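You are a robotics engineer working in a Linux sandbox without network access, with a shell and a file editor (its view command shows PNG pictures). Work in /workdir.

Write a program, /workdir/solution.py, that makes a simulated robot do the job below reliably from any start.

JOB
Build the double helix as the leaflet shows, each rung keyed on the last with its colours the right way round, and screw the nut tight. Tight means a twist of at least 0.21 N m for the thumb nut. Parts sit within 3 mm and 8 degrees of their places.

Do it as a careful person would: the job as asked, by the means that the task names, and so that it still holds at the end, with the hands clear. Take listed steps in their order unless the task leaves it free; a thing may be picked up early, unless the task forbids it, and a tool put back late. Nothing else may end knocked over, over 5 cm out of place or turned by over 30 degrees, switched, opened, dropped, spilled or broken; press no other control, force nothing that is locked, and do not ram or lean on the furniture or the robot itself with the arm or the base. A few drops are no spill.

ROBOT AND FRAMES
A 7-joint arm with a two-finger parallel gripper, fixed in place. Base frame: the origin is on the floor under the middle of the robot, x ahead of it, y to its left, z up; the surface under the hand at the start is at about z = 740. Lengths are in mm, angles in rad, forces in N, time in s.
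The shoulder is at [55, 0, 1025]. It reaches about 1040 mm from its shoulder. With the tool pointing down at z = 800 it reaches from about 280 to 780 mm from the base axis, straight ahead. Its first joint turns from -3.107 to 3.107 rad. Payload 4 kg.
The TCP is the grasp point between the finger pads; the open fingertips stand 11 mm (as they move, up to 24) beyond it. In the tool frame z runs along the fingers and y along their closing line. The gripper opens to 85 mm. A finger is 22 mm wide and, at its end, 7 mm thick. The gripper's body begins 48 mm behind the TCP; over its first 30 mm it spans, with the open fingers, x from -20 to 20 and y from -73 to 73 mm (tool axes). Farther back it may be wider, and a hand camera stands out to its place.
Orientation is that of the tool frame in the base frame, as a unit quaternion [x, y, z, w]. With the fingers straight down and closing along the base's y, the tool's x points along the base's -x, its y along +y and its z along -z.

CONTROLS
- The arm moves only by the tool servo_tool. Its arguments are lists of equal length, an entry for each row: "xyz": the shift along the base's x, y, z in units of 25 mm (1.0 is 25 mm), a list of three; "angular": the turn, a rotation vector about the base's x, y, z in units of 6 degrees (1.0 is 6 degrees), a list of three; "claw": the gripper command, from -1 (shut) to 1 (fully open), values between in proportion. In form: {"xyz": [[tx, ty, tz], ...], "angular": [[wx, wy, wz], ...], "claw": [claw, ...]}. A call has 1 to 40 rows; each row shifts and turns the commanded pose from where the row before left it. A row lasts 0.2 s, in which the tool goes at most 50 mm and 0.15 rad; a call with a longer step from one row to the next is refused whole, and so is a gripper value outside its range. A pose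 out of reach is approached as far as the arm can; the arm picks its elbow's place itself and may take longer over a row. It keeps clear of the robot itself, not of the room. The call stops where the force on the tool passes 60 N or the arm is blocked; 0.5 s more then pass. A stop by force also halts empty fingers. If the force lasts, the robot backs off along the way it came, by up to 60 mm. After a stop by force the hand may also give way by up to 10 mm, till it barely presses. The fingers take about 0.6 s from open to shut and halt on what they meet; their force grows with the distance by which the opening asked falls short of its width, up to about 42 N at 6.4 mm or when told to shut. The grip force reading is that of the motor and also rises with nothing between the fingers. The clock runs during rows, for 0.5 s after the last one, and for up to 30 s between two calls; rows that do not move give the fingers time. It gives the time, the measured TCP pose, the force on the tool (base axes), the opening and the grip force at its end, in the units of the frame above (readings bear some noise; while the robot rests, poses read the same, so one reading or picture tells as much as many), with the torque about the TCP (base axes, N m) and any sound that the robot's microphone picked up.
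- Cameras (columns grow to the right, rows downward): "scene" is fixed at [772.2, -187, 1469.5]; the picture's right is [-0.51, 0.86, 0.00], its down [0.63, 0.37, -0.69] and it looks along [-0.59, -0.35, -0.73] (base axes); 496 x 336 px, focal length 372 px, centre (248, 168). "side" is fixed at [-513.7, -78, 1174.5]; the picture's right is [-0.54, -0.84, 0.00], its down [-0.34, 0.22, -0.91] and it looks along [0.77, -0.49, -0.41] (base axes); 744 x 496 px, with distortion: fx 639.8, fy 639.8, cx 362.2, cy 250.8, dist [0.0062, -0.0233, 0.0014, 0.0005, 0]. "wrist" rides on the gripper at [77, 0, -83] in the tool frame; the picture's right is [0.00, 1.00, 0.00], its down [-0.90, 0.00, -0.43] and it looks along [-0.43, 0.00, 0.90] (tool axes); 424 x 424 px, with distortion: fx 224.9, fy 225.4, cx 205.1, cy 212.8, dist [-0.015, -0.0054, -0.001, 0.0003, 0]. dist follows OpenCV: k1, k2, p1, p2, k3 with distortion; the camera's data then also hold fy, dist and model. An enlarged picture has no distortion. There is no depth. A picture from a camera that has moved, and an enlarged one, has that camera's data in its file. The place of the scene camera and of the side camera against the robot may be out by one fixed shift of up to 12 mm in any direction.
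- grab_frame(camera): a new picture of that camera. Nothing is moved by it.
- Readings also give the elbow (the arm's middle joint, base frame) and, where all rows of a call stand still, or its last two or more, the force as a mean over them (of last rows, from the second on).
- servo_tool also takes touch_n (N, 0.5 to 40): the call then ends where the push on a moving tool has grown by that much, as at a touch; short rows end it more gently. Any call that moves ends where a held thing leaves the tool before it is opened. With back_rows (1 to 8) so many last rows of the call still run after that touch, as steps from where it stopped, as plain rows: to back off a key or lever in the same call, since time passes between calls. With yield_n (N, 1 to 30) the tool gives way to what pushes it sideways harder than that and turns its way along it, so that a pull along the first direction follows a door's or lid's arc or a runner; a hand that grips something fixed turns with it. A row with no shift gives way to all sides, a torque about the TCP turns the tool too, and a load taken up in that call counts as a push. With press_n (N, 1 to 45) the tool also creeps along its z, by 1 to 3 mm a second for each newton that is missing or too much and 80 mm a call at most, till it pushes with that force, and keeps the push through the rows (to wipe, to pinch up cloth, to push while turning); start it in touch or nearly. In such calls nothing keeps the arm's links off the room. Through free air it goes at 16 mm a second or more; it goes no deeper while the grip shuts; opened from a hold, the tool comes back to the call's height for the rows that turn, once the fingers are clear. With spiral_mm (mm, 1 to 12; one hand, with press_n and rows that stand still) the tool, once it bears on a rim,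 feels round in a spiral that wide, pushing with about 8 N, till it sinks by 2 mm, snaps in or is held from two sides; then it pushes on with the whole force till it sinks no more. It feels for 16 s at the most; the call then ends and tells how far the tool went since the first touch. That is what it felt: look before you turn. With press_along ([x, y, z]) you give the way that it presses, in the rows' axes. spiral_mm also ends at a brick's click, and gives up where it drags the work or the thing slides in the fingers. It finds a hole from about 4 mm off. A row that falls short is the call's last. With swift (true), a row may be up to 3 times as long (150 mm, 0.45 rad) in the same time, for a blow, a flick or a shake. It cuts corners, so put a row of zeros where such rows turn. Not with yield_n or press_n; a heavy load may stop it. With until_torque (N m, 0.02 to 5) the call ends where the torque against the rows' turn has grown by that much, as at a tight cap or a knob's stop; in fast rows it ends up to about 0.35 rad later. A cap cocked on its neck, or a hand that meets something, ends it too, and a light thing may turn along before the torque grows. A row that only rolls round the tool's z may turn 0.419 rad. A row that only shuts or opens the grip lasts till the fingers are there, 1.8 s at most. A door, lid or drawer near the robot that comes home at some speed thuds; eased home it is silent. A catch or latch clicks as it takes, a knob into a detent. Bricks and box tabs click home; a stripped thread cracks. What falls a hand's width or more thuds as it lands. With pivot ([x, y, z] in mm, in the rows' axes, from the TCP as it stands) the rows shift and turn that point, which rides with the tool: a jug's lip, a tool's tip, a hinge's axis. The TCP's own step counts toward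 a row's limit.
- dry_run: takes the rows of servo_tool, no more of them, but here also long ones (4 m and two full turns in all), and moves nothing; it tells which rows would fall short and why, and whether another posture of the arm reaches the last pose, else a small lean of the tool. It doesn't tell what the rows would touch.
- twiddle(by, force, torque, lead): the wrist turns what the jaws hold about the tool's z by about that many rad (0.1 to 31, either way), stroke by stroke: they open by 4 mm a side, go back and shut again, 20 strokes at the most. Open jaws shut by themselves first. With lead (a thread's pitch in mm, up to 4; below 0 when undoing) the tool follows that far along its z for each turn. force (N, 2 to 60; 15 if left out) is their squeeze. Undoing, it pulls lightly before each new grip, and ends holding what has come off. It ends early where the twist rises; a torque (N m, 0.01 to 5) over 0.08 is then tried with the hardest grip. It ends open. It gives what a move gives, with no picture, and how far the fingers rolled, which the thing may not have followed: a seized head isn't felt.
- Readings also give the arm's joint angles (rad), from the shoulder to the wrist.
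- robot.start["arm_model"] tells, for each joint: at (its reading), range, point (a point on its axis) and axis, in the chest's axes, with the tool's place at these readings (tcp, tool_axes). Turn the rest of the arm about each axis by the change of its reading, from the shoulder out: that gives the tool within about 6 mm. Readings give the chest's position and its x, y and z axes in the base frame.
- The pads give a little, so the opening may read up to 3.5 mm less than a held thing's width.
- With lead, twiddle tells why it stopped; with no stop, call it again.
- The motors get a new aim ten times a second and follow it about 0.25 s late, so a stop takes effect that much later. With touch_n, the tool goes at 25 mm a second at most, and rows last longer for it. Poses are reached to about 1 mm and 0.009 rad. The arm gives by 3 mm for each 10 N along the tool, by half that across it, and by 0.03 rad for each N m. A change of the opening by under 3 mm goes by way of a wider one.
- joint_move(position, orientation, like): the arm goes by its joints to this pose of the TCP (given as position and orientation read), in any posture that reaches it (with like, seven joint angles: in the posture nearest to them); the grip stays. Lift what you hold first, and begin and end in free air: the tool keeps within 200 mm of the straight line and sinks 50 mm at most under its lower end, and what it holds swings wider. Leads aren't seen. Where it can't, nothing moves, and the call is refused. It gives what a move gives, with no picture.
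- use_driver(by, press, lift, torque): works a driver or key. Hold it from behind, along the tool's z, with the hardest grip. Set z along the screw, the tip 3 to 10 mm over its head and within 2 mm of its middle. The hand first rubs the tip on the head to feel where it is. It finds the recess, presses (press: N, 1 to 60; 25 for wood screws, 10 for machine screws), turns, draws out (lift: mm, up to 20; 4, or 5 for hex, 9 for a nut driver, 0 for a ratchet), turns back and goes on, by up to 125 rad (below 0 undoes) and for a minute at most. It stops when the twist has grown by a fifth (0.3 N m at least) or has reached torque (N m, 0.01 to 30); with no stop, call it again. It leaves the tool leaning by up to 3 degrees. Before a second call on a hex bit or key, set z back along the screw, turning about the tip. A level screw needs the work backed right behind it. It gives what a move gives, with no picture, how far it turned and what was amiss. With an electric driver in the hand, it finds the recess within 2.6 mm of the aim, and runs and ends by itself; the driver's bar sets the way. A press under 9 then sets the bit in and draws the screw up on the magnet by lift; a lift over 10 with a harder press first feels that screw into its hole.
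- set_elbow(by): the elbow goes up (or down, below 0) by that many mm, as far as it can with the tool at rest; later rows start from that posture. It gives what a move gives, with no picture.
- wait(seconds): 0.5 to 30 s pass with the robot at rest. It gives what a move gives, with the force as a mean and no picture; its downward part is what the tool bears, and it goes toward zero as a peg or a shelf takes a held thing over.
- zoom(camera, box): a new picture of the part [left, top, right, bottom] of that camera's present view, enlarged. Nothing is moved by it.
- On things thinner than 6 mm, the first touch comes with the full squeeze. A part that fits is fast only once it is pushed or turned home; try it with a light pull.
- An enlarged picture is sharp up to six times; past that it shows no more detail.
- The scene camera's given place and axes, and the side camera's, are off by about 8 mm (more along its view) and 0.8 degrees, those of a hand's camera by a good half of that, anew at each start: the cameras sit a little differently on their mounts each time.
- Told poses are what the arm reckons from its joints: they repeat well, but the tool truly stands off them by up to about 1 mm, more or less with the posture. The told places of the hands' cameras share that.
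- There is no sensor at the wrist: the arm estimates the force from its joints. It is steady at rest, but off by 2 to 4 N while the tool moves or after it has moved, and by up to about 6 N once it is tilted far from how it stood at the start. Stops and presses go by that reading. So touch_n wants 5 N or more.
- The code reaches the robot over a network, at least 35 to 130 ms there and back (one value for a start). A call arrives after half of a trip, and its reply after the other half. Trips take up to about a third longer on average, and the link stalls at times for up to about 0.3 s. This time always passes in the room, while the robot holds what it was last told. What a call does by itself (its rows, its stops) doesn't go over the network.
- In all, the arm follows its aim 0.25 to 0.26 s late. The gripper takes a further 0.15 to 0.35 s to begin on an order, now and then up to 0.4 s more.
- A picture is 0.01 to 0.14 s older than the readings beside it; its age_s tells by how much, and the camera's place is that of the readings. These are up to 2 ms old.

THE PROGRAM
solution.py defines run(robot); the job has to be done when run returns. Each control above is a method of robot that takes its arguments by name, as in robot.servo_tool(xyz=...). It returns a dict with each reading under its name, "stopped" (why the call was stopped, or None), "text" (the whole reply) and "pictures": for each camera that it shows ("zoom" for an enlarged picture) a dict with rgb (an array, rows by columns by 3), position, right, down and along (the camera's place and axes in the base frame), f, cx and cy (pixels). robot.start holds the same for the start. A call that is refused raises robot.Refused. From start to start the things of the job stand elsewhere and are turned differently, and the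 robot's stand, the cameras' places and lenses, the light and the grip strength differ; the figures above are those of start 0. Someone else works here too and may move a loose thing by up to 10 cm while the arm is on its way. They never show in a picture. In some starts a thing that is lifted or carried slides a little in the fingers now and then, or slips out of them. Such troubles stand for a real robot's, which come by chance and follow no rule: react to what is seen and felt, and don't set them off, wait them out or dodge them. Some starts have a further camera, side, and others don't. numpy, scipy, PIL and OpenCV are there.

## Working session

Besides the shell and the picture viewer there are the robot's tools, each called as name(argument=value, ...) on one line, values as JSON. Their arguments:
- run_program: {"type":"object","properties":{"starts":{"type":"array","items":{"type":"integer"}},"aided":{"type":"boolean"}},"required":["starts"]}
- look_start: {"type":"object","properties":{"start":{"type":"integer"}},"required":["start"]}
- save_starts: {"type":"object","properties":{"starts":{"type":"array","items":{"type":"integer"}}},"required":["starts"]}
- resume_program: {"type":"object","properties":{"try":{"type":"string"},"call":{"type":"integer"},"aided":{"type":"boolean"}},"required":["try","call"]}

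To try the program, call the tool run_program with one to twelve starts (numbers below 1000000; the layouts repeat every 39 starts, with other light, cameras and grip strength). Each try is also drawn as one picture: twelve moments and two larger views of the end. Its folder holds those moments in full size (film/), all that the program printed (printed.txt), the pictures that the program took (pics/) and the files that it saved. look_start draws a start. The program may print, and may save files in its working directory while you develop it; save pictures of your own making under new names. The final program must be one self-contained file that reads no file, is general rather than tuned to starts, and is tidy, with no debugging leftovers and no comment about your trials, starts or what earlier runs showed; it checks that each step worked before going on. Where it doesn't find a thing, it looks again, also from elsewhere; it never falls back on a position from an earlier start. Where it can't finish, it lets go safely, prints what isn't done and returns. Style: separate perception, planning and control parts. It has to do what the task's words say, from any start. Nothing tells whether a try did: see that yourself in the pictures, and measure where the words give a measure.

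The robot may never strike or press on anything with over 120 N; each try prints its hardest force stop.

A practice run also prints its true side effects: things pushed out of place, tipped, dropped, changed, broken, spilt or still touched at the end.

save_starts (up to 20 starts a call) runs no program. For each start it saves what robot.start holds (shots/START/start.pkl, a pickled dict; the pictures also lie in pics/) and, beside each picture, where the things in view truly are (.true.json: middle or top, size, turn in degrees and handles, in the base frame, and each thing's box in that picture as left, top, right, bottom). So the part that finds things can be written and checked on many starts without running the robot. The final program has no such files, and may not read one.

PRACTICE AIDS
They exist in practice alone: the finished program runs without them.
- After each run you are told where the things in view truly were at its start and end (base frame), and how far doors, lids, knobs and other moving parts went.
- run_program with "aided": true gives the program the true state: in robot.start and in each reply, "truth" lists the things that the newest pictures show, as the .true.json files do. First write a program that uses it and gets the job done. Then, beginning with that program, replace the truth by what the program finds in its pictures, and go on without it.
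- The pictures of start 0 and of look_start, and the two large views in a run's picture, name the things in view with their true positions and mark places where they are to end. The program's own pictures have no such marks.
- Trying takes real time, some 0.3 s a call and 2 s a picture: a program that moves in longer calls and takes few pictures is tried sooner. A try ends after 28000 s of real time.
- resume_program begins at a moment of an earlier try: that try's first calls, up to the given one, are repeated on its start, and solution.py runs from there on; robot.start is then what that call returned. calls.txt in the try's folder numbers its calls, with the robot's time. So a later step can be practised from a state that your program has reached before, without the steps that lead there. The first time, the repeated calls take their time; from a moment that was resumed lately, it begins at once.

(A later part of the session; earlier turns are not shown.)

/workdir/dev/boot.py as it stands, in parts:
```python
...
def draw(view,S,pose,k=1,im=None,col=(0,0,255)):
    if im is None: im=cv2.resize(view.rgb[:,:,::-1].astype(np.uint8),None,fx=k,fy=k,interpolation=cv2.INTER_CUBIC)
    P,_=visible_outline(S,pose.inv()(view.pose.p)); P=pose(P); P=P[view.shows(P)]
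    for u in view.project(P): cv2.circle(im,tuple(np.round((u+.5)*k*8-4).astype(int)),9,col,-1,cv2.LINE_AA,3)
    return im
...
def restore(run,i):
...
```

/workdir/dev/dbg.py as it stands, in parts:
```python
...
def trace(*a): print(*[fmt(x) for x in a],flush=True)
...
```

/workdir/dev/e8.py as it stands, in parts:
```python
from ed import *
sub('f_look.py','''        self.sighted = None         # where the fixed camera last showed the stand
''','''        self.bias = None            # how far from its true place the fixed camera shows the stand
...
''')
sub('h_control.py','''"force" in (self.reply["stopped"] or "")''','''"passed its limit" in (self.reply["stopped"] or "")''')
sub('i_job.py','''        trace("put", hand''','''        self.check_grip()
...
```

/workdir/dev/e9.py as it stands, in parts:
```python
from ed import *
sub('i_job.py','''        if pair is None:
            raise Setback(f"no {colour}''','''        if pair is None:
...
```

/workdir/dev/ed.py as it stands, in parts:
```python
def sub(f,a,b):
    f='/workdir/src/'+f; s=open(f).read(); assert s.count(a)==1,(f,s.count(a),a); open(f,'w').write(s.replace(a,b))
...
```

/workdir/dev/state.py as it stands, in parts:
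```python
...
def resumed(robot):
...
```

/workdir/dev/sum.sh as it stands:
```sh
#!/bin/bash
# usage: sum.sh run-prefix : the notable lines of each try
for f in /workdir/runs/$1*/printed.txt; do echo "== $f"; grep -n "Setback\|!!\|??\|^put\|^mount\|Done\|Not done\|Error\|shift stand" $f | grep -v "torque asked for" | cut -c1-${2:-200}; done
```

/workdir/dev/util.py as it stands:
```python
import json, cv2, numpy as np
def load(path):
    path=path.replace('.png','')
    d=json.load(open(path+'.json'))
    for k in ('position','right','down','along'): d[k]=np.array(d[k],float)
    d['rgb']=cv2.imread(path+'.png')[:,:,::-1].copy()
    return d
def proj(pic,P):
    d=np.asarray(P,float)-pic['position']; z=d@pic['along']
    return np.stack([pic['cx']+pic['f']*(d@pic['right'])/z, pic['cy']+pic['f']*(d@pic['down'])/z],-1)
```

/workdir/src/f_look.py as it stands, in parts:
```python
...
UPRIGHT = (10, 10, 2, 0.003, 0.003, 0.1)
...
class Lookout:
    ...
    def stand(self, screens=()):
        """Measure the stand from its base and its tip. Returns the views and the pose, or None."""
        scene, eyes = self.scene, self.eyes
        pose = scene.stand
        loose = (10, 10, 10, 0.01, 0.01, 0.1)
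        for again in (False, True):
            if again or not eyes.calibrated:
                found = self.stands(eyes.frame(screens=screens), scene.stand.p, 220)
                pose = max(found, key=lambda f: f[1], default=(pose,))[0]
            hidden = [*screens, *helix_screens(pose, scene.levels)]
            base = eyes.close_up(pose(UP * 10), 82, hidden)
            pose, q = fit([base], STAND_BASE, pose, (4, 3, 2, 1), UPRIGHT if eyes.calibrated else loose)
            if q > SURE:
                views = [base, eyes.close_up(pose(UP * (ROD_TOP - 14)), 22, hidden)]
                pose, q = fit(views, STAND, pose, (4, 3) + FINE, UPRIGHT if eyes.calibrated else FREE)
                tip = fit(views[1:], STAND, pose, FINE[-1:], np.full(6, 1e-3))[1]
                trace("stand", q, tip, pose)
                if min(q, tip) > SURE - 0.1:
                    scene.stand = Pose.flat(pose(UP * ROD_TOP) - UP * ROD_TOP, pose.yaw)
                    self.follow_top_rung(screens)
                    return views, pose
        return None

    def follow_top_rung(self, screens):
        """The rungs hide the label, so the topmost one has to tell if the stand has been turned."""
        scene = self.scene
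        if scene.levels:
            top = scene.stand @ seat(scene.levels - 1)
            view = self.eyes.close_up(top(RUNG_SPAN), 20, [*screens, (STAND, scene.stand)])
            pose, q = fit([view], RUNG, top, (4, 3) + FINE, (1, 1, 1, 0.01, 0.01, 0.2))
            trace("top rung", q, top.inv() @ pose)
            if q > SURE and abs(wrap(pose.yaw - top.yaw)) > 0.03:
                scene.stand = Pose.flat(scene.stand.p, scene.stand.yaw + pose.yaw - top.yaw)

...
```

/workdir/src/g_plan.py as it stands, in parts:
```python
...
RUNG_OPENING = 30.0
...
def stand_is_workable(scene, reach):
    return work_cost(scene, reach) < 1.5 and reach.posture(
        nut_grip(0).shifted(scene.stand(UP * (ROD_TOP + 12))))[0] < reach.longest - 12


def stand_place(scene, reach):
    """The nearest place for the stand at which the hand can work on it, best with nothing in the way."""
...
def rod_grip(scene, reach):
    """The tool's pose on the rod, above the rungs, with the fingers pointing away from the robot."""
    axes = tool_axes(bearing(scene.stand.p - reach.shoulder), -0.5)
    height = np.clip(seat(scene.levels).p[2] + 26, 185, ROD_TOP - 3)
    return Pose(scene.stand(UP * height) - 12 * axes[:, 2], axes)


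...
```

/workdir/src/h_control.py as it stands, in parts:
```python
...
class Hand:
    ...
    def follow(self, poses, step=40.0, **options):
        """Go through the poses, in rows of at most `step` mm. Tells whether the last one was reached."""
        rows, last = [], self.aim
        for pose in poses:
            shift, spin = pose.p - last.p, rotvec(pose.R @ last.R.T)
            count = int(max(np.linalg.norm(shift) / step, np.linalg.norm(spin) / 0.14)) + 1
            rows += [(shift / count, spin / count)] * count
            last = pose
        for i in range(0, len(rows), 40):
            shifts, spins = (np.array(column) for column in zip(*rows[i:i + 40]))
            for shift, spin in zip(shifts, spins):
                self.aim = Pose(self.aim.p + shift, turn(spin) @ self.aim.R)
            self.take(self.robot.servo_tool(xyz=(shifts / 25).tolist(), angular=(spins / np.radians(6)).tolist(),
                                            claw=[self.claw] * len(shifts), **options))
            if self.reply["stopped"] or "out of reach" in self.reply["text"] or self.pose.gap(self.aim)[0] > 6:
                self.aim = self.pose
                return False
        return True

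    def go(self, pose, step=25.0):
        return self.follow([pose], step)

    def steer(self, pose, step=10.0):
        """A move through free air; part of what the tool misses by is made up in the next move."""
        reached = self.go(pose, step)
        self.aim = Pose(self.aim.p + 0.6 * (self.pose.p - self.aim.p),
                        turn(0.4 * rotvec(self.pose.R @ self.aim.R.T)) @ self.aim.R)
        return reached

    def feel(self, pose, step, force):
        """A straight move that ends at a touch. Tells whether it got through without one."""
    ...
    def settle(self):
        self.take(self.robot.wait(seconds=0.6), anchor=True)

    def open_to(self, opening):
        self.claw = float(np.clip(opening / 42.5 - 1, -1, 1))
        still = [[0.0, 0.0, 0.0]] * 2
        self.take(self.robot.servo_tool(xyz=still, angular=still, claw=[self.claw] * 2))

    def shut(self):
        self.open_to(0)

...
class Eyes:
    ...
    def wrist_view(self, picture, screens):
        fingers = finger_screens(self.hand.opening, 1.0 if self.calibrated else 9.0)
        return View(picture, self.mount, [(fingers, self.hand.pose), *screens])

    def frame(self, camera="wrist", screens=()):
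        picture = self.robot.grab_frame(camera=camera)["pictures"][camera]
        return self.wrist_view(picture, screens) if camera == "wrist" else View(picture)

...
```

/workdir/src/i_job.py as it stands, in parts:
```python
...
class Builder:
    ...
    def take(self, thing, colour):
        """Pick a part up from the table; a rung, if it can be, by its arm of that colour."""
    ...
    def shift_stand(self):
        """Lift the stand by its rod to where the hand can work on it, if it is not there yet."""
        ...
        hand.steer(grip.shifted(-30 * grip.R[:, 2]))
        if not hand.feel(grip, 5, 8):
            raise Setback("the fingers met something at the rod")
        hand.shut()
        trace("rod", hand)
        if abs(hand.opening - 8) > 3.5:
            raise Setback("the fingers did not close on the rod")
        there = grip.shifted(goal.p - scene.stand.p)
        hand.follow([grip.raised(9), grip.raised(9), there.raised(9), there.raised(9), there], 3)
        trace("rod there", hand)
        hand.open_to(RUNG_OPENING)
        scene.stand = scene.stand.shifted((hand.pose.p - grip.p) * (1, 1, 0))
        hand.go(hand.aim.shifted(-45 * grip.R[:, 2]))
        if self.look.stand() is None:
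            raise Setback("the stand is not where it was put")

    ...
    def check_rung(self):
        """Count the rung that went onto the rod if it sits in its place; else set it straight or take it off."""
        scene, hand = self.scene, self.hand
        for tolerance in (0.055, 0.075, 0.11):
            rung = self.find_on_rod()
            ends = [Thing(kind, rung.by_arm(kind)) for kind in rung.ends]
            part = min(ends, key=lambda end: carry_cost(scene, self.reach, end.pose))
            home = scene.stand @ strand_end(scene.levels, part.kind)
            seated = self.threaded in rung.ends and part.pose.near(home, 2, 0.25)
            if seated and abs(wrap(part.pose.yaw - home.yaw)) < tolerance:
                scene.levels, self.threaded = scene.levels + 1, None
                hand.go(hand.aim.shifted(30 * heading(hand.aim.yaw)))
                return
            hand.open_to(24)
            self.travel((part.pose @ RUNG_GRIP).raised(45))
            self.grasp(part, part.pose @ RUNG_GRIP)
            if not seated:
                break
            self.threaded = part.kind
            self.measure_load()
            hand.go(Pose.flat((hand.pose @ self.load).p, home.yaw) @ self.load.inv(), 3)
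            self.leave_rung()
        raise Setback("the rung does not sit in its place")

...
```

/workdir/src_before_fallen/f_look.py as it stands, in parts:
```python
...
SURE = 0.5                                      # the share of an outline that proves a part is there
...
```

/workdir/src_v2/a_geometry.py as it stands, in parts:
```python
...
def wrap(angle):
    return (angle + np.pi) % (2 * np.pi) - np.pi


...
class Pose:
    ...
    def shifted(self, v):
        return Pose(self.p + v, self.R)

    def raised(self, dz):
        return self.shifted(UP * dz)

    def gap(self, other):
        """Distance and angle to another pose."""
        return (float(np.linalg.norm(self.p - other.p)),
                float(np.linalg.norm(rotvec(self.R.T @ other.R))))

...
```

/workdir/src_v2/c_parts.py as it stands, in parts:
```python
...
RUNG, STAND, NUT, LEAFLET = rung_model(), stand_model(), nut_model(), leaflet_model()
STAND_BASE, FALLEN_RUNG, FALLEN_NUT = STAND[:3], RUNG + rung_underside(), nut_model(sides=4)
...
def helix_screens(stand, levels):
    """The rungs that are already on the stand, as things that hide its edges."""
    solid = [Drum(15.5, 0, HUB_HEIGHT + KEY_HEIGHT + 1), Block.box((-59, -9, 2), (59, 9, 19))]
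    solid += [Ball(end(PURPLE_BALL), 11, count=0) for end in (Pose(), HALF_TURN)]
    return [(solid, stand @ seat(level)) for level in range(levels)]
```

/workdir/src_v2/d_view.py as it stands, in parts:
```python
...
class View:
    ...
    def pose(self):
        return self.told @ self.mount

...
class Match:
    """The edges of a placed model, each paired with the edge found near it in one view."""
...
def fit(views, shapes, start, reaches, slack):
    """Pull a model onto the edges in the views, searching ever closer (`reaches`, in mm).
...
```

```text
nut 198.88 t843 <180.7 -591.3 963.8|0.4 0.1 -65.6> e[0. 0. 0.] F[0.8, -0.2, 0.1] o46.4 j[-1.3  0.8  0.2  1.  -0.1  1.4  0.3] the twist at the wrist rose to the torque asked for ['fingers rolled: 8.186', 'strokes: 5']
!! t856 <181.3 -592.1 965.1|0.0 0.0 -66.9> e[0. 0. 0.] F[2.1, -1.0, -0.4] o44.4 j[-1.3  0.8  0.2  1.  -0.1  1.4  0.3] the twist at the wrist rose to the torque asked for ['fingers rolled: 0.017', 'strokes: 2']
Done: all rungs sit in their places and the nut is tight.

start 54: the program ran to its end; ended at 840 s after 516 calls; force stops 0; side effects: none; picture: runs/033_start54/film.png
truly, at the start (base frame, mm): helix stand middle [140.0, -688.0, 847.0], turned 91.0 degrees; red and yellow rung middle [144.0, -478.0, 753.0], turned -56.0 degrees; green and blue rung middle [-178.0, -572.0, 752.0], turned 118.0 degrees; red and yellow rung middle [13.0, -637.0, 753.0], turned -85.0 degrees; green and blue rung middle [448.0, -463.0, 753.0], turned 111.0 degrees; green and blue rung middle [9.0, -459.0, 753.0], turned -84.0 degrees; red and yellow rung middle [261.0, -667.0, 753.0], turned 84.0 degrees; green and blue rung middle [-68.0, -484.0, 753.0], turned 100.0 degrees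; red and yellow rung middle [-60.0, -685.0, 753.0], turned -84.0 degrees; red and yellow rung middle [353.0, -714.0, 753.0], turned -77.0 degrees; green and blue rung middle [275.0, -470.0, 753.0], turned -108.0 degrees; thumb nut middle [425.0, -610.0, 749.0], turned -82.0 degrees
truly, at the end (base frame, mm): helix stand middle [135.0, -650.0, 847.0], turned 87.0 degrees; red and yellow rung middle [136.0, -650.0, 778.0], turned 87.0 degrees; green and blue rung middle [135.0, -650.0, 931.0], turned -130.0 degrees; red and yellow rung middle [135.0, -650.0, 863.0], turned -93.0 degrees; green and blue rung middle [135.0, -650.0, 846.0], turned 50.0 degrees; green and blue rung middle [135.0, -650.0, 829.0], turned 14.0 degrees; red and yellow rung middle [135.0, -650.0, 914.0], turned 14.0 degrees; green and blue rung middle [136.0, -650.0, 880.0], turned -58.0 degrees; red and yellow rung middle [136.0, -650.0, 897.0], turned 158.0 degrees; red and yellow rung middle [135.0, -650.0, 812.0], turned -21.0 degrees; green and blue rung middle [135.0, -650.0, 795.0], turned 123.0 degrees; thumb nut middle [135.0, -650.0, 949.0], turned -163.0 degrees; helix leaflet middle [220.0, -922.0, 873.0], turned -179.0 degrees
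0 -0.14]
#189 neighbours #190 measure measure nut 0.97 <-9.3 -1.0 -6.3|0.0 -0.0 59.6> 0.00
shut t615 <424.8 -609.2 766.6|0.1 0.1 -66.3> e[ 0.2  0.1 -0.2] F[0.8, 2.2, 2.0] o30.8 j[-1.   1.3  0.1  0.5 -0.1  1.4 -0.1]  
#191 held held 0.98 <0.1 0.0 26.2|-0.3 0.3 -134.3>
#192 stand_has_moved #193 stand_from_afar afar 0.93 [0.31 1.11]
travel True t623 <135.4 -647.0 1025.5|-0.5 -0.1 -83.2> e[0. 0. 0.] F[0.6, 3.3, 0.4] o30.8 j[-1.4  1.   0.2  0.4 -0.1  1.8  0. ]   [721.18 1.79 0.98 -0.00]
#194 held held 0.99 <0.1 0.0 25.7|-0.3 0.2 -134.1>
#195 stand stand 0.96 0.95 <135.3 -649.2 740.8|0.0 -0.1 87.1>
top rung 0.81 <-0.5 -0.3 -0.7|-0.2 -0.1 -0.0>
#196 held held 0.99 <0.2 0.2 25.6|-0.4 0.2 -134.1>
over tip t627 <135.5 -649.1 983.3|-0.2 0.4 -83.2> e[-0.1  0.1 -0.1] F[0.9, 2.7, 0.5] o30.8 j[-1.4  0.9  0.2  0.6 -0.1  1.7  0. ]   <0.0 0.4 -0.2|0.0 -0.3 -0.0>
#197 held held 0.98 <0.4 0.3 26.0|-0.5 0.3 -133.4>
threaded t628 <135.7 -649.2 973.9|-0.6 0.1 -83.2> e[-0.1  0.   1.9] F[-2.1, 4.2, 2.7] o30.4 j[-1.4  0.9  0.2  0.6 -0.1  1.6  0.1]   207.04
#198 nut_on_rod nut on rod 1.00 <-0.5 0.1 206.1|0.1 -0.0 -100.7>
nut 206.09 t662 <135.4 -649.8 972.3|-0.4 0.1 -82.9> e[0. 0. 0.] F[0.7, 2.9, 1.8] o46.1 j[-1.4  0.9  0.2  0.6 -0.1  1.6  0.1]  ['fingers rolled: 6.283', 'strokes: 4']
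#199 nut_on_rod nut on rod 0.97 <-0.1 0.1 203.3|-0.0 0.1 -100.3>
nut 203.32 t713 <135.2 -649.6 970.7|-0.5 -0.1 128.9> e[0. 0. 0.] F[0.1, 2.3, 1.5] o44.9 j[-1.3  1.   0.6  0.6 -0.5  1.6 -2.4]  ['fingers rolled: 12.008', 'strokes: 5']
#200 nut_on_rod nut on rod 1.00 <0.0 0.2 200.9|0.0 -0.0 -98.4>
nut 200.90 t771 <136.0 -649.9 967.6|-0.5 -0.3 161.1> e[0. 0. 0.] F[0.9, 3.8, 1.5] o44.9 j[-1.3  1.   0.5  0.6 -0.4  1.6 -1.9]  ['fingers rolled: 12.008', 'strokes: 5']
!! t826 <135.2 -649.5 967.0|0.2 -1.0 -91.8> e[0. 0. 0.] F[0.8, 2.4, 0.5] o44.9 j[-1.4  0.9  0.2  0.7 -0.2  1.5 -0.1] the twist at the wrist rose to the torque asked for ['fingers rolled: 8.517', 'strokes: 5']
#201 nut_on_rod nut on rod 0.97 <-0.3 -0.0 199.4|-0.0 0.0 -96.7>
nut 199.44 t826 <135.2 -649.5 967.0|0.2 -1.0 -91.8> e[0. 0. 0.] F[0.8, 2.4, 0.5] o44.9 j[-1.4  0.9  0.2  0.7 -0.2  1.5 -0.1] the twist at the wrist rose to the torque asked for ['fingers rolled: 8.517', 'strokes: 5']
!! t839 <135.4 -650.1 966.2|-0.0 0.2 -95.4> e[0. 0. 0.] F[0.8, 2.7, 0.2] o44.9 j[-1.4  0.9  0.2  0.6 -0.2  1.6 -0.1] the twist at the wrist rose to the torque asked for ['fingers rolled: 0.017', 'strokes: 2']
Done: all rungs sit in their places and the nut is tight.
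```

```bash
cd /workdir && dev/sum.sh 033 130 | grep -v "^[0-9]*:mount\|:put\|Done"; grep -n "level \|on rod\|top rung\|seat t\|stand stand" runs/033_start16/printed.txt | cut -c1-125 | sed -n 28,62p
```

```text
== /workdir/runs/033_start16/printed.txt
== /workdir/runs/033_start40/printed.txt
== /workdir/runs/033_start41/printed.txt
== /workdir/runs/033_start43/printed.txt
169:Setback: the fingers did not close on the green and blue rung.
207:Setback: the fingers have closed: the yellow and red rung is out of them.
221:Setback: the fingers have closed: the yellow and red rung is out of them.
260:#190 stand Setback: the stand is not where it was.
== /workdir/runs/033_start46/printed.txt
158:!! t398 <-19.4 -492.3 909.2|0.3 19.6 -121.7> e[-163.7   68.7 -118.5] F[0.8, -0.9, 1.6] o0.0 j[-1.5  0.9  0.7  1.2 -0.5  1.6  0
159:?? short t398 <-19.4 -492.3 909.2|0.3 19.6 -121.7> e[0. 0. 0.] F[0.8, -0.9, 1.6] o0.0 j[-1.5  0.9  0.7  1.2 -0.5  1.6  0. ] st
161:Setback: the fingers have closed: the blue and green rung is out of them.
196:!! t486 <-39.2 -687.3 949.5|0.2 19.9 91.6> e[-63.2 -36.6   0.8] F[0.5, -0.4, 0.9] o0.0 j[-1.3  0.9  1.1  1.1 -1.   1.2 -2.4] s
197:?? short t486 <-39.2 -687.3 949.5|0.2 19.9 91.6> e[0. 0. 0.] F[0.5, -0.4, 0.9] o0.0 j[-1.3  0.9  1.1  1.1 -1.   1.2 -2.4] stop
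199:Setback: the fingers have closed: the yellow and red rung is out of them.
== /workdir/runs/033_start48/printed.txt
59:!! t208 <488.1 -331.2 841.4|0.8 20.1 40.2> e[-0.  -1.5 38.6] F[-0.8, 1.5, -1.5] o0.0 j[-0.7  0.9 -0.4  1.3  0.7  1.3  0.8] stop
61:Setback: the fingers have closed: the yellow and red rung is out of them.
82:Setback: the green and blue rung is not as it was seen.
== /workdir/runs/033_start51/printed.txt
211:!! t482 <39.0 -541.4 948.9|-0.2 20.3 97.6> e[ 0.  -0.3  0.5] F[0.4, -1.3, -1.3] o0.0 j[-1.3  0.4  0.5  1.7 -0.5  0.7 -2.5]  ['
213:!! t482 <38.8 -541.1 948.9|-0.1 20.3 98.0> e[-113.4   60.5  -78.3] F[1.1, -0.7, -0.5] o0.0 j[-1.3  0.4  0.5  1.7 -0.5  0.7 -2.
214:?? short t482 <38.8 -541.1 948.9|-0.1 20.3 98.0> e[0. 0. 0.] F[1.1, -0.7, -0.5] o0.0 j[-1.3  0.4  0.5  1.7 -0.5  0.7 -2.5] sto
216:Setback: the fingers have closed: the yellow and red rung is out of them.
== /workdir/runs/033_start54/printed.txt
23:shift stand <139.8 -687.6 740.6|0.0 0.0 91.1> <135.6 -651.8 740.6|0.0 0.0 91.1>
27:?? short t102 <136.3 -649.6 944.6|-0.2 -29.7 -83.1> e[0. 0. 0.] F[0.3, -3.8, -0.8] o8.0 j[-1.5  0.6 -0.1  1.5  0.2  0.5 -0.1]  
29:?? short t105 <133.6 -623.5 975.2|-0.3 -28.9 -83.1> e[0. 0. 0.] F[-1.3, 2.5, 0.9] o29.6 j[-1.6  0.5 -0.2  1.6  0.2  0.6 -0.1]  
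31:shift stand <137.4 -670.0 740.1|0.0 0.0 87.8> <134.6 -646.1 740.1|0.0 0.0 87.8>
== /workdir/runs/033_start55/printed.txt
130:top rung 0.78 <0.6 0.3 0.4|0.0 -0.2 3.3>
138:seat t317 <213.0 -443.6 864.1|-0.1 20.1 -101.7> e[-0.5 -0.   0. ] F[-0.2, 0.7, 3.6] o14.1 j[-1.5  0.8 -0.3  1.3  0.1  1.3
139:#105 on_rod on rod 0.84 <-0.4 -0.3 -0.0|0.1 0.6 -0.0>
140:level 5 yellow <442.3 -580.0 740.9|0.0 0.0 -84.4>
150:#116 stand stand 0.78 0.61 <220.3 -411.4 741.1|0.0 -0.0 -69.4>
151:top rung 0.77 <0.3 0.2 0.5|0.2 -0.2 3.5>
159:seat t362 <233.8 -442.3 880.5|0.3 20.0 -65.2> e[-0.3 -0.2  2.1] F[1.9, -0.5, 6.5] o14.1 j[-1.4  0.8 -0.3  1.2  0.2  1.5 -
160:#121 on_rod on rod 0.88 <-0.5 -0.3 0.3|0.1 0.4 0.3>
161:level 6 green <524.3 -430.1 741.0|0.0 0.0 118.6>
170:#130 stand stand 0.86 0.88 <220.6 -410.9 741.2|0.1 0.1 -69.2>
171:top rung 0.87 <1.0 0.1 0.4|-0.2 0.0 3.7>
179:seat t412 <187.9 -393.6 898.9|0.1 28.3 150.6> e[-0.1 -0.   1.9] F[-1.0, 0.4, 2.0] o14.1 j[-1.7  0.3 -0.2  2.2 -0.8  0.5 -
180:#135 on_rod on rod 0.89 <0.7 0.0 -0.3|-0.0 0.3 1.6>
181:level 7 red <358.7 -431.3 740.9|0.0 0.0 -92.4>
193:#150 stand stand 0.88 0.97 <220.6 -410.9 740.6|0.1 -0.1 -65.4>
194:top rung 0.83 <0.3 -0.2 0.1|0.1 0.0 1.5>
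202:seat t458 <255.2 -406.7 914.4|-0.0 24.8 6.8> e[ 0.4 -0.4  2.2] F[1.0, -0.8, 7.0] o14.1 j[-1.3  0.7 -0.7  1.5  0.7  1.4  0
203:#155 on_rod on rod 0.84 <0.7 0.3 -0.2|0.0 0.0 3.1>
204:level 8 yellow <-6.0 -582.7 740.8|0.0 0.0 -80.8>
211:#160 stand stand 0.75 0.76 <220.4 -410.8 740.3|0.2 -0.0 -65.4>
212:top rung 0.81 <-0.9 -0.7 0.2|0.2 0.1 3.2>
220:seat t513 <242.4 -387.7 931.1|-0.6 20.0 45.7> e[-0.2 -0.   2.2] F[0.2, 0.9, 7.1] o14.1 j[-1.6  0.6 -1.   1.8  0.9  1.2  1
221:#165 on_rod on rod 0.84 <-0.2 0.1 0.0|-0.0 0.0 -0.2>
222:level 9 green <-95.1 -592.5 740.9|0.0 0.0 81.6>
230:#172 stand stand 0.68 0.66 <220.0 -410.5 740.4|0.1 0.1 -62.2>
231:top rung 0.84 <0.2 -0.4 -0.0|0.2 0.1 -0.2>
239:seat t570 <224.4 -378.6 947.2|0.2 20.0 82.2> e[-0.  -0.1  1.9] F[0.2, -0.3, 5.1] o14.1 j[-2.   0.7 -1.5  2.   1.2  1.2  1
240:#177 on_rod on rod 0.90 <-0.1 -0.3 -0.3|0.1 0.1 0.1>
254:#186 stand stand 0.94 0.88 <220.2 -411.0 741.0|0.1 0.1 -62.2>
255:top rung 0.81 <0.2 0.5 -0.2|0.2 0.1 0.2>
260:#189 nut_on_rod nut on rod 0.99 <0.4 -0.0 206.4|0.3 0.1 60.6>
262:#190 nut_on_rod nut on rod 1.00 <-0.2 0.3 203.8|-0.2 -0.1 62.7>
264:#191 nut_on_rod nut on rod 0.99 <-0.1 -0.0 201.6|-0.1 -0.3 65.2>
267:#192 nut_on_rod nut on rod 0.98 <-0.3 0.3 199.5|-0.0 -0.3 64.6>
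```

```bash
cd /workdir && python - <<'E'
import re,glob,numpy as np
for f in sorted(glob.glob('runs/033*/printed.txt')):
    a=re.findall(r'afar ([\d.]+) (None|\[.*?\])',open(f).read())
    d=[(float(q),np.hypot(*map(float,v.strip('[]').split()))) for q,v in a[1:] if v!='None']
    print(f,len(a),'seen',sum(q>=.6 for q,_ in d),'worst',sorted([(round(e,1),q) for q,e in d if q>=.6])[-3:], 'low',sorted([(round(e,1),q) for q,e in d if q<.6])[-3:])
E
```

```text
runs/033_start16/printed.txt 33 seen 29 worst [(np.float64(0.9), 0.85), (np.float64(0.9), 0.9), (np.float64(9.6), 0.89)] low [(np.float64(7.0), 0.52)]
runs/033_start40/printed.txt 33 seen 24 worst [(np.float64(1.0), 0.87), (np.float64(1.0), 0.89), (np.float64(2.6), 0.85)] low [(np.float64(12.0), 0.47), (np.float64(12.1), 0.51), (np.float64(19.8), 0.39)]
runs/033_start41/printed.txt 44 seen 31 worst [(np.float64(0.5), 0.95), (np.float64(0.7), 0.83), (np.float64(4.0), 0.92)] low [(np.float64(8.7), 0.54), (np.float64(8.7), 0.56), (np.float64(8.7), 0.58)]
runs/033_start43/printed.txt 46 seen 31 worst [(np.float64(0.9), 0.79), (np.float64(0.9), 0.88), (np.float64(3.9), 0.91)] low [(np.float64(9.5), 0.53), (np.float64(9.8), 0.52), (np.float64(9.8), 0.54)]
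runs/033_start46/printed.txt 44 seen 37 worst [(np.float64(1.5), 0.68), (np.float64(1.5), 0.7), (np.float64(6.9), 0.86)] low [(np.float64(2.9), 0.56), (np.float64(3.5), 0.52), (np.float64(5.3), 0.46)]
runs/033_start48/printed.txt 49 seen 20 worst [(np.float64(2.2), 0.85), (np.float64(3.6), 0.65), (np.float64(5.7), 0.9)] low [(np.float64(6.7), 0.52), (np.float64(7.0), 0.52), (np.float64(7.1), 0.52)]
runs/033_start51/printed.txt 43 seen 33 worst [(np.float64(1.0), 0.89), (np.float64(1.1), 0.82), (np.float64(3.0), 0.88)] low [(np.float64(1.6), 0.58), (np.float64(6.7), 0.49)]
runs/033_start54/printed.txt 38 seen 22 worst [(np.float64(2.1), 0.62), (np.float64(7.9), 0.95), (np.float64(10.6), 0.6)] low [(np.float64(10.8), 0.57), (np.float64(12.0), 0.5), (np.float64(15.1), 0.38)]
runs/033_start55/printed.txt 38 seen 27 worst [(np.float64(0.7), 0.9), (np.float64(0.7), 0.93), (np.float64(1.8), 0.85)] low [(np.float64(7.7), 0.37), (np.float64(7.7), 0.55), (np.float64(8.6), 0.56)]
```

```bash
cd /workdir && grep "on rod\|top rung\|held held\|stand stand" runs/033_start16/printed.txt | cut -c1-70 | awk '/on rod/{print last; print} /top rung/{print} /held/{last=$0}' | head -14; sed -n 252,262p runs/033_start43/printed.txt | cut -c1-140; sed -n 25,36p runs/033_start54/printed.txt | cut -c1-190; grep -n "stand stand\|afar" runs/033_start55/printed.txt | cut -c1-90 | sed -n 6,18p
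```

```text
#36 held held 0.82 <-22.0 -0.2 38.3|-0.3 19.7 0.3>
#37 on_rod on rod 0.90 <0.5 0.6 0.4|-0.3 -0.2 0.1>
top rung 0.85 <-0.4 0.6 0.6|0.0 -0.1 0.3>
#54 held held 0.80 <-20.2 -0.1 38.1|-0.1 20.0 0.1>
#55 on_rod on rod 0.86 <0.5 0.6 0.4|0.0 -0.2 0.3>
top rung 0.85 <-0.3 0.6 0.4|-0.0 -0.2 0.2>
#72 held held 0.74 <-21.0 -0.1 39.2|-0.7 20.0 0.2>
#73 on_rod on rod 0.86 <1.1 -0.4 0.8|0.3 -0.4 0.0>
top rung 0.82 <1.1 0.1 0.5|-0.2 -0.1 -0.2>
#90 held held 0.86 <-17.2 -0.1 44.1|-0.1 29.4 0.2>
#91 on_rod on rod 0.80 <0.1 -0.1 -0.1|-0.1 0.2 3.1>
top rung 0.78 <0.6 0.3 0.4|0.0 -0.2 3.3>
#104 held held 0.84 <-21.0 -0.4 38.5|0.3 19.9 0.3>
#105 on_rod on rod 0.84 <-0.4 -0.3 -0.0|0.1 0.6 -0.0>
#182 stand_has_moved #183 stand_from_afar afar 0.88 [0.34 0.29]
travel True t640 <409.1 -440.1 823.5|-0.1 19.9 133.6> e[0. 0. 0.] F[-1.0, 0.9, 0.3] o29.9 j[-0.5  0.7  0.7  1.8 -1.   0.6 -2.2]   [465.63 0.
#184 neighbours #185 measure measure red 0.98 <-0.4 0.0 0.4|0.0 -0.0 0.1> 1.00
shut t645 <410.5 -440.2 769.7|0.2 20.4 132.4> e[0.2 0.1 0.1] F[-1.1, -0.7, 0.3] o14.0 j[-0.6  0.8  0.5  1.8 -1.2  0.4 -2. ]  
#186 held held 0.94 <-21.0 -0.1 38.8|-0.5 20.1 0.2>
#187 stand_has_moved #188 stand_from_afar afar 0.89 [0.36 0.3 ]
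travel True t662 <566.3 -363.0 1029.4|0.6 20.1 69.4> e[0. 0. 0.] F[-2.2, -0.2, -0.5] o14.0 j[-0.5  0.8 -0.1  0.8  0.4  1.5  1.6]   [675.13 1
#189 held held 0.90 <-19.3 0.2 41.7|-0.4 24.8 0.0>
#190 stand Setback: the stand is not where it was.
#191 stand_has_moved #192 stand_from_afar afar 0.89 [0.36 0.3 ]
#193 stand_has_moved #194 stand_from_afar afar 0.73 [0.33 0.3 ]
#11 stand stand 0.82 0.81 <139.7 -687.3 740.2|0.0 -0.1 91.0>
rod t97 <139.4 -682.1 935.5|-0.2 -28.3 -83.0> e[ 0.3 -0.3 -0.2] F[-2.3, 1.6, 2.2] o8.0 j[-1.5  0.7 -0.2  1.4  0.2  0.6 -0.1]  
?? short t102 <136.3 -649.6 944.6|-0.2 -29.7 -83.1> e[0. 0. 0.] F[0.3, -3.8, -0.8] o8.0 j[-1.5  0.6 -0.1  1.5  0.2  0.5 -0.1]   <135.0 -646.1 936.1|0.0 -28.6 -83.4> None
rod there t102 <136.3 -649.6 944.6|-0.2 -29.7 -83.1> e[0. 0. 0.] F[0.3, -3.8, -0.8] o8.0 j[-1.5  0.6 -0.1  1.5  0.2  0.5 -0.1]  
?? short t105 <133.6 -623.5 975.2|-0.3 -28.9 -83.1> e[0. 0. 0.] F[-1.3, 2.5, 0.9] o29.6 j[-1.6  0.5 -0.2  1.6  0.2  0.6 -0.1]   <133.8 -628.2 984.1|-0.2 -29.7 -83.1> None
#12 stand stand 0.89 0.85 <137.3 -669.8 740.1|0.0 -0.0 87.8>
shift stand <137.4 -670.0 740.1|0.0 0.0 87.8> <134.6 -646.1 740.1|0.0 0.0 87.8>
travel True t110 <133.8 -643.6 975.4|0.1 -28.6 -83.3> e[0. 0. 0.] F[-0.3, 3.9, 0.5] o29.6 j[-1.6  0.6 -0.2  1.5  0.1  0.6 -0.1]   [545.88 0.61 0.58 -0.00]
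#13 stand stand 0.78 0.79 <137.6 -669.7 739.9|-0.0 -0.0 87.8>
rod t114 <137.0 -664.3 935.3|0.0 -28.5 -83.8> e[ 0.1 -0.2 -0.2] F[-1.0, 1.6, 0.9] o8.0 j[-1.5  0.6 -0.1  1.5  0.2  0.6 -0.1]  
rod there t118 <134.6 -642.3 940.3|0.1 -28.9 -83.8> e[ 0.7 -1.9  4.7] F[0.7, -1.6, -6.4] o8.0 j[-1.5  0.6 -0.1  1.5  0.1  0.5 -0.1]  
#14 stand stand 0.89 0.88 <135.1 -649.0 740.3|0.0 -0.1 87.0>
18:#8 stand stand 0.85 0.80 <189.9 -461.6 740.5|0.2 0.1 -67.6>
22:#9 begin_watch #10 stand_from_afar afar 0.85 [ 1.64 -0.83]
24:#11 stand_has_moved #12 stand_from_afar afar 0.86 [-0.04 -0.02]
25:#13 stand_has_moved #14 stand_from_afar afar 0.85 [-0.03 -0.02]
30:#18 stand_has_moved #19 stand_from_afar afar 0.85 [-0.   -0.01]
35:#21 stand_has_moved #22 stand_from_afar afar 0.85 [0.02 0.02]
36:#23 stand_has_moved #24 stand_from_afar afar 0 None
41:#28 stand_has_moved #29 stand_from_afar afar 0 None
42:#30 stand_has_moved #31 stand_from_afar afar 0.85 [0.01 0.02]
45:#33 stand stand 0.91 0.99 <193.6 -462.9 740.4|0.0 -0.1 -67.9>
56:#39 stand_has_moved #40 stand_from_afar afar 0.56 [ 8.62 -0.54]
57:#41 stand_has_moved #42 stand_from_afar afar 0.88 [-0.19  0.18]
58:#43 stand_has_moved #44 stand_from_afar afar 0.87 [-0.25  0.19]
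```

```bash
cd /workdir/dev && grep -n "^rod" ../runs/02[123]*/printed.txt | cut -c1-170; cat > t20.py <<'E'
exec(open('boot.py').read())
look,name,args=restore('033_start43',190)
rob=look.eyes.robot
st=look.scene.stand
print(look.scene.levels)
r=look.stand(*args)
print(rob.used)
hidden=[*args[0],*helix_screens(st,look.scene.levels)]
view=look.eyes.wrist_view(load(rob.used[0]),hidden)
im=draw(view,STAND,st,1.6)
print(fit([view],STAND_BASE,st,(4,3,2,1),UPRIGHT)[1], Match(view,STAND_BASE,st,1).expected)
cv2.imwrite('a.png',np.hstack([im,cv2.resize(cv2.imread(rob.used[1]),im.shape[:2])]))
E
python t20.py
```

```text
../runs/022_start15/printed.txt:24:rod t83 <139.8 -680.9 934.2|-0.0 -28.7 -83.3> e[0.1 0.7 0.4] F[-1.0, 0.0, 2.9] o8.0 j[-1.4  0.7  0.1  1.4 -0.1  0.6  0.1]  
../runs/022_start15/printed.txt:25:rod there t88 <134.2 -644.9 935.8|-0.1 -28.5 -83.3> e[-0.8  1.1  0.8] F[-1.8, 2.1, -9.0] o8.0 j[-1.4  0.6  0.1  1.5 -0.1  0.5  0.1]  
8
['/workdir/runs/033_start43/pics/523_zoom.png', '/workdir/runs/033_start43/pics/524_wrist.png', '/workdir/runs/033_start43/pics/525_zoom.png']
0.4868421052631579 77
```

View /workdir/dev/a.png

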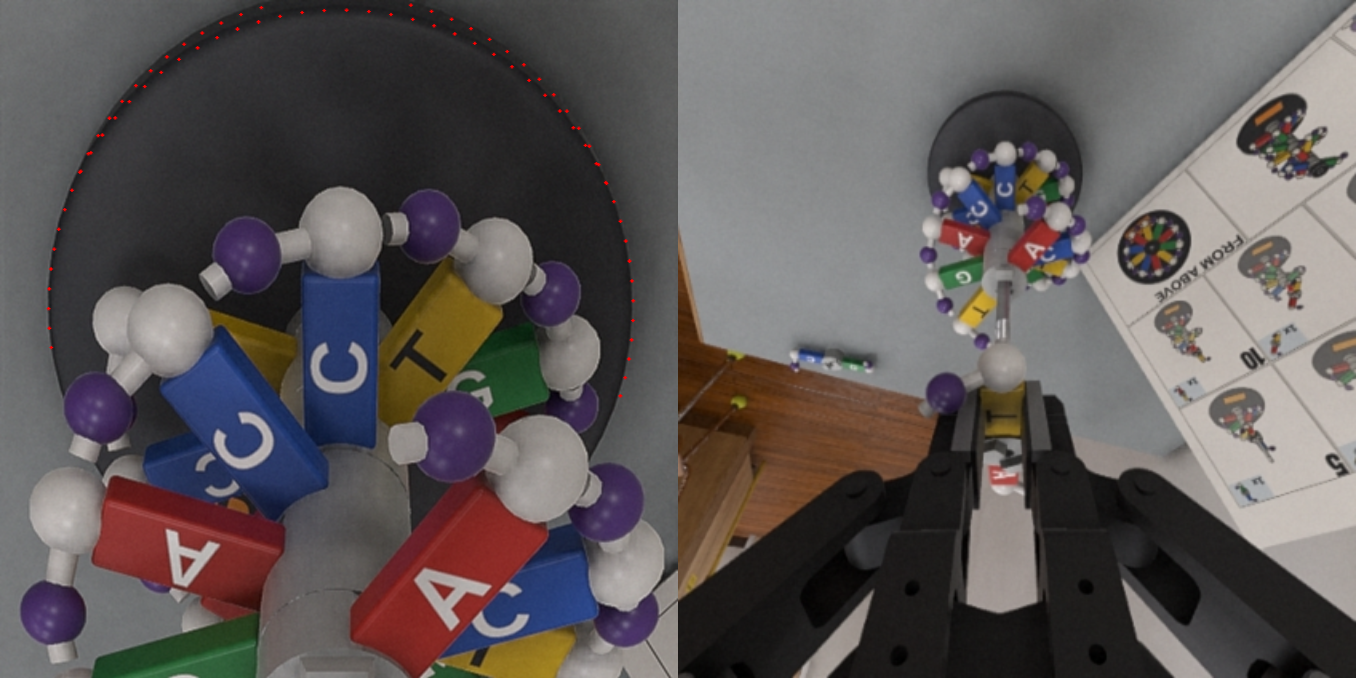

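```bash
cd /workdir/dev && cat > e10.py <<'E'
from ed import *
sub('f_look.py','''            if q > SURE:
                views = [base,''','''            if q > SURE - 0.2:
                views = [base,''')
sub('f_look.py','''abs(wrap(pose.yaw - top.yaw)) > 0.03''','''abs(wrap(pose.yaw - top.yaw)) > 0.04''')
sub('i_job.py','''(0.055, 0.075, 0.11)''','''(0.024, 0.036, 0.08)''')
E
python e10.py; cat mkresume.py x8.py; cd ..; python dev/mkresume.py 033_start54 11; cat > dev/x9.py <<'E'
def run(robot):
    b=resumed(robot); hand,scene=b.hand,b.scene
    goal=stand_place(scene,b.reach)
    b.look.stand()
    grip = rod_grip(scene, b.reach)
    hand.steer(grip.shifted(-30 * grip.R[:, 2]))
    hand.feel(grip, 5, 8)
    hand.shut()
    trace("rod", hand)
    there = grip.shifted(goal.p - scene.stand.p)
    def w():
        hand.take(robot.wait(seconds=1)); trace('   w',hand)
    for p in [grip.raised(4.5),grip.raised(9),there.raised(9),there.raised(4.5),there,there.raised(-2)]:
        hand.go(p,3); trace('go',hand); w()
        b.eyes.frame('scene')
    hand.open_to(30); trace('open',hand); w()
E
dev/build.sh dev/dbg.py dev/state.py dev/x9.py
```

```text
# usage: mkresume.py run snap  -> dev/state.py with restore_into(builder)
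import sys,glob,pickle,base64
sn=pickle.load(open(glob.glob(f'/workdir/runs/{sys.argv[1]}*/snaps.pkl')[0],'rb'))[int(sys.argv[2])]
open('/workdir/dev/state.py','w').write('''
import base64
SN=pickle.loads(base64.b64decode(%r))
def dec(x):
    k=x[0]
    if k=='P': return Pose(x[1],x[2])
    if k=='T': return Thing(x[1],dec(x[2]),*x[3:])
    if k=='L': return [dec(y) for y in x[1]]
    return x[1]
def resumed(robot):
    if 'wrist' not in robot.start.get('pictures',{}): robot.start.setdefault('pictures',{}).update(robot.grab_frame(camera='wrist')['pictures'])
    w=robot.wait(seconds=0.5)
    for k in w:
        if k!='pictures': robot.start.setdefault(k,w[k])
    if 'arm_model' not in robot.start: robot.start['arm_model']=%r
    b=Builder(robot); sc=b.scene
    for k in ('stand','leaflet','things'): setattr(sc,k,dec(SN[k]))
    sc.table,sc.levels=SN['table'],SN['levels']
    for k in ('spread','ground'): setattr(sc,k,None if SN[k] is None else ConvexHull(SN[k]))
    b.eyes.mount,b.eyes.calibrated=dec(SN['mount']),SN['cal']
    b.hand.claw=-1 if robot.start['gripper_force']>10 else min(b.hand.opening/42.5-1,1)
    b.middle=bearing(sc.stand.p-b.reach.shoulder)
    return b
'''%(base64.b64encode(pickle.dumps(sn)),pickle.load(open('/workdir/shots/0/start.pkl','rb'))['arm_model']))
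def run(robot):
    b=resumed(robot); b.build(); print('tight',b.tight,b.scene.levels)
```

```bash
cd /workdir; awk '$2>88 && $2<104' runs/033_start54/calls.txt | tr '\n' ';'
```

```text
44 91.3 s servo_tool;45 92.5 s wait;46 92.5 s zoom;47 92.6 s zoom;48 93.7 s servo_tool;49 95.5 s servo_tool;50 97.0 s servo_tool;51 101.8 s servo_tool;
```

resume_program(try="033_start54", call=45)

```text
start 54: the program ran to its end; ended at 124 s after 28 calls; force stops 0; side effects: none; picture: runs/034_start54/film.png
truly, at the start (base frame, mm): helix stand middle [140.0, -688.0, 847.0], turned 91.0 degrees; red and yellow rung middle [144.0, -478.0, 753.0], turned -56.0 degrees; green and blue rung middle [-178.0, -572.0, 752.0], turned 118.0 degrees; red and yellow rung middle [13.0, -637.0, 753.0], turned -85.0 degrees; green and blue rung middle [448.0, -463.0, 753.0], turned 111.0 degrees; green and blue rung middle [9.0, -459.0, 753.0], turned -84.0 degrees; red and yellow rung middle [261.0, -667.0, 753.0], turned 84.0 degrees; green and blue rung middle [-68.0, -484.0, 753.0], turned 100.0 degrees; red and yellow rung middle [-60.0, -685.0, 753.0], turned -84.0 degrees; red and yellow rung middle [353.0, -714.0, 753.0], turned -77.0 degrees; green and blue rung middle [275.0, -470.0, 753.0], turned -108.0 degrees; thumb nut middle [425.0, -610.0, 749.0], turned -82.0 degrees
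truly, at the end (base frame, mm): helix stand middle [136.0, -653.0, 847.0], turned 87.0 degrees; red and yellow rung middle [144.0, -478.0, 753.0], turned -56.0 degrees; green and blue rung middle [-178.0, -572.0, 752.0], turned 118.0 degrees; red and yellow rung middle [13.0, -637.0, 753.0], turned -85.0 degrees; green and blue rung middle [448.0, -463.0, 753.0], turned 111.0 degrees; green and blue rung middle [9.0, -459.0, 753.0], turned -84.0 degrees; red and yellow rung middle [261.0, -667.0, 753.0], turned 84.0 degrees; green and blue rung middle [-68.0, -484.0, 753.0], turned 100.0 degrees; red and yellow rung middle [-60.0, -685.0, 753.0], turned -84.0 degrees; red and yellow rung middle [353.0, -714.0, 753.0], turned -77.0 degrees; green and blue rung middle [275.0, -470.0, 753.0], turned -108.0 degrees; thumb nut middle [425.0, -610.0, 749.0], turned -82.0 degrees; helix leaflet middle [220.0, -922.0, 873.0], turned -179.0 degrees
7 -0.2  1.4  0.2  0.6 -0.1]  
   w t102 <139.4 -681.7 935.0|-0.1 -28.2 -83.0> e[ 0.3  0.1 -5.3] F[0.3, 3.5, -9.7] o8.0 j[-1.5  0.7 -0.2  1.4  0.2  0.6 -0.1]  
?? short t103 <139.3 -681.9 936.3|-0.0 -27.9 -83.1> e[0. 0. 0.] F[0.9, 1.2, -14.3] o8.0 j[-1.5  0.7 -0.2  1.4  0.2  0.6 -0.1]   <139.1 -681.8 944.8|-0.0 -28.6 -83.4> None
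go t103 <139.3 -681.9 936.3|-0.0 -27.9 -83.1> e[0. 0. 0.] F[0.9, 1.2, -14.3] o8.0 j[-1.5  0.7 -0.2  1.4  0.2  0.6 -0.1]  
   w t105 <139.4 -681.8 936.5|-0.1 -27.9 -83.1> e[0.1 0.1 0.2] F[-0.1, 2.1, -13.8] o8.0 j[-1.5  0.7 -0.2  1.4  0.2  0.6 -0.1]  
?? short t109 <135.7 -645.4 953.7|0.1 -28.8 -83.7> e[0. 0. 0.] F[0.7, 1.7, -13.6] o8.0 j[-1.6  0.6 -0.2  1.5  0.2  0.6 -0.1]   <135.0 -646.1 945.1|-0.0 -28.6 -83.4> None
go t109 <135.7 -645.4 953.7|0.1 -28.8 -83.7> e[0. 0. 0.] F[0.7, 1.7, -13.6] o8.0 j[-1.6  0.6 -0.2  1.5  0.2  0.6 -0.1]  
   w t110 <135.5 -644.8 953.8|-0.1 -29.3 -83.6> e[-0.2  0.6  0.1] F[0.1, 2.6, -14.2] o8.0 j[-1.5  0.6 -0.2  1.5  0.2  0.5 -0.1]  
?? short t112 <135.6 -645.1 953.7|-0.4 -29.9 -82.8> e[0. 0. 0.] F[-1.0, 7.1, 1.0] o8.0 j[-1.6  0.6 -0.2  1.5  0.2  0.5 -0.1]   <135.0 -646.1 940.6|-0.0 -28.6 -83.4> None
go t112 <135.6 -645.1 953.7|-0.4 -29.9 -82.8> e[0. 0. 0.] F[-1.0, 7.1, 1.0] o8.0 j[-1.6  0.6 -0.2  1.5  0.2  0.5 -0.1]  
   w t114 <135.6 -645.1 953.7|-0.4 -29.9 -82.8> e[0. 0. 0.] F[0.3, 7.2, 1.4] o8.0 j[-1.6  0.6 -0.2  1.5  0.2  0.5 -0.1]  
?? short t116 <136.0 -649.2 948.1|0.0 -29.5 -83.5> e[0. 0. 0.] F[1.4, 3.8, 12.8] o8.0 j[-1.5  0.6 -0.1  1.5  0.2  0.5 -0.1]   <135.0 -646.1 936.1|-0.0 -28.6 -83.4> None
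go t116 <136.0 -649.2 948.1|0.0 -29.5 -83.5> e[0. 0. 0.] F[1.4, 3.8, 12.8] o8.0 j[-1.5  0.6 -0.1  1.5  0.2  0.5 -0.1]  
   w t117 <136.0 -649.2 948.1|0.0 -29.6 -83.5> e[0. 0. 0.] F[1.1, 6.0, 14.1] o8.0 j[-1.5  0.6 -0.1  1.5  0.2  0.5 -0.1]  
?? short t119 <136.0 -650.3 938.9|0.2 -29.8 -83.3> e[0. 0. 0.] F[0.9, 1.2, 14.5] o7.7 j[-1.5  0.6 -0.1  1.5  0.2  0.5 -0.1]   <135.0 -646.1 934.1|-0.0 -28.6 -83.4> None
go t119 <136.0 -650.3 938.9|0.2 -29.8 -83.3> e[0. 0. 0.] F[0.9, 1.2, 14.5] o7.7 j[-1.5  0.6 -0.1  1.5  0.2  0.5 -0.1]  
   w t120 <135.8 -650.5 938.1|0.2 -29.6 -83.3> e[-0.2 -0.2 -0.8] F[1.3, 2.4, 17.1] o8.0 j[-1.6  0.6 -0.1  1.5  0.2  0.5 -0.1]  
open t123 <135.8 -650.4 938.2|0.2 -29.6 -83.4> e[-0.2 -0.1 -0.7] F[-1.1, 2.5, 1.7] o29.6 j[-1.5  0.6 -0.1  1.5  0.2  0.5 -0.1]  
   w t124 <135.8 -650.5 938.1|0.2 -29.6 -83.4> e[-0.2 -0.2 -0.8] F[-0.5, 2.3, 1.7] o29.6 j[-1.5  0.6 -0.1  1.5  0.2  0.5 -0.1]
```

```bash
cd /workdir; grep -h "?? short" runs/0[12]*/printed.txt runs/03[012]*/printed.txt | grep -v "held thing" | cut -c1-260 | awk 'NR<=4 || NR%25==0' | head -12; grep -h "?? short" runs/0[12]*/printed.txt runs/03[012]*/printed.txt | grep -v "held thing" | wc -l
```

```text
?? short t413 <160.3 -585.2 839.9|0.4 20.1 89.9> e[0. 0. 0.] F[-0.7, -1.7, 1.9] o24.0 j[-1.4  0.7 -0.1  1.7  0.3  0.5  2.7]   <160.1 -585.6 836.8|0.7 20.1 89.9> None
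?? short t1338 <336.2 -224.2 1055.3|-0.2 -20.1 -37.6> e[0. 0. 0.] F[-0.1, 0.4, 3.2] o85.1 j[ 0.  -0.2  0.6  2.   0.2  0.9 -0.1]   <338.5 -221.8 1054.8|-0.0 -20.1 -38.5> None
?? short t110 <-118.9 -407.3 1133.1|-0.3 -20.5 -113.7> e[0. 0. 0.] F[0.7, 0.4, 1.7] o23.9 j[-1.8  0.1  0.2  1.6 -0.   1.1  0. ]   <-118.8 -408.8 1135.8|0.0 -20.1 -113.6> None
?? short t185 <80.2 -416.8 1129.3|-1.3 13.7 -100.0> e[0. 0. 0.] F[-0.2, 0.9, -2.1] o23.9 j[-1.6  0.4 -0.1  1.1 -0.   1.9 -0.2]   <-118.8 -408.8 1135.8|0.0 -20.1 -113.6> None
?? short t1799 <508.6 -195.7 1001.9|-1.8 -9.4 29.7> e[0. 0. 0.] F[-0.2, -1.8, -1.0] o23.2 j[ 2.1 -1.4  0.9  1.6 -1.8 -2.   3.1]  ['out of reach, approached as far as the arm can: row 10 (row 10: joint 6, 7 at its end (1 is at the shoulder); short by 5.0 mm and
36
```

```bash
cd /workdir/dev && cat > e11.py <<'E'
from ed import *
sub('h_control.py','''            if self.reply["stopped"] or "out of reach" in self.reply["text"] or self.pose.gap(self.aim)[0] > 6:
                self.aim = self.pose
                return False
''','''            if self.reply["stopped"] or "out of reach" in self.reply["text"]:
                self.aim = self.pose
                return False
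            if self.pose.gap(self.aim)[0] > 6:
                return False
''')
sub('i_job.py','''        hand.follow([grip.raised(9), grip.raised(9), there.raised(9), there.raised(9), there], 3)
        trace("rod there", hand)
        hand.open_to(RUNG_OPENING)
''','''        for pose in (grip.raised(15), there.raised(15)):
            hand.go(pose, 3)
            trace("rod up", hand)
        hand.feel(there.raised(-15), 3, 11)
        trace("rod there", hand)
        hand.open_to(RUNG_OPENING)
        hand.settle()
''')
E
python e11.py; cd ..; cat > dev/x9.py <<'E'
def run(robot):
    b=resumed(robot); hand,scene=b.hand,b.scene
    b.shift_stand()
    trace(scene.stand, stand_is_workable(scene,b.reach),hand)
E
dev/build.sh dev/dbg.py dev/state.py dev/x9.py
```

```text
(no output)
```

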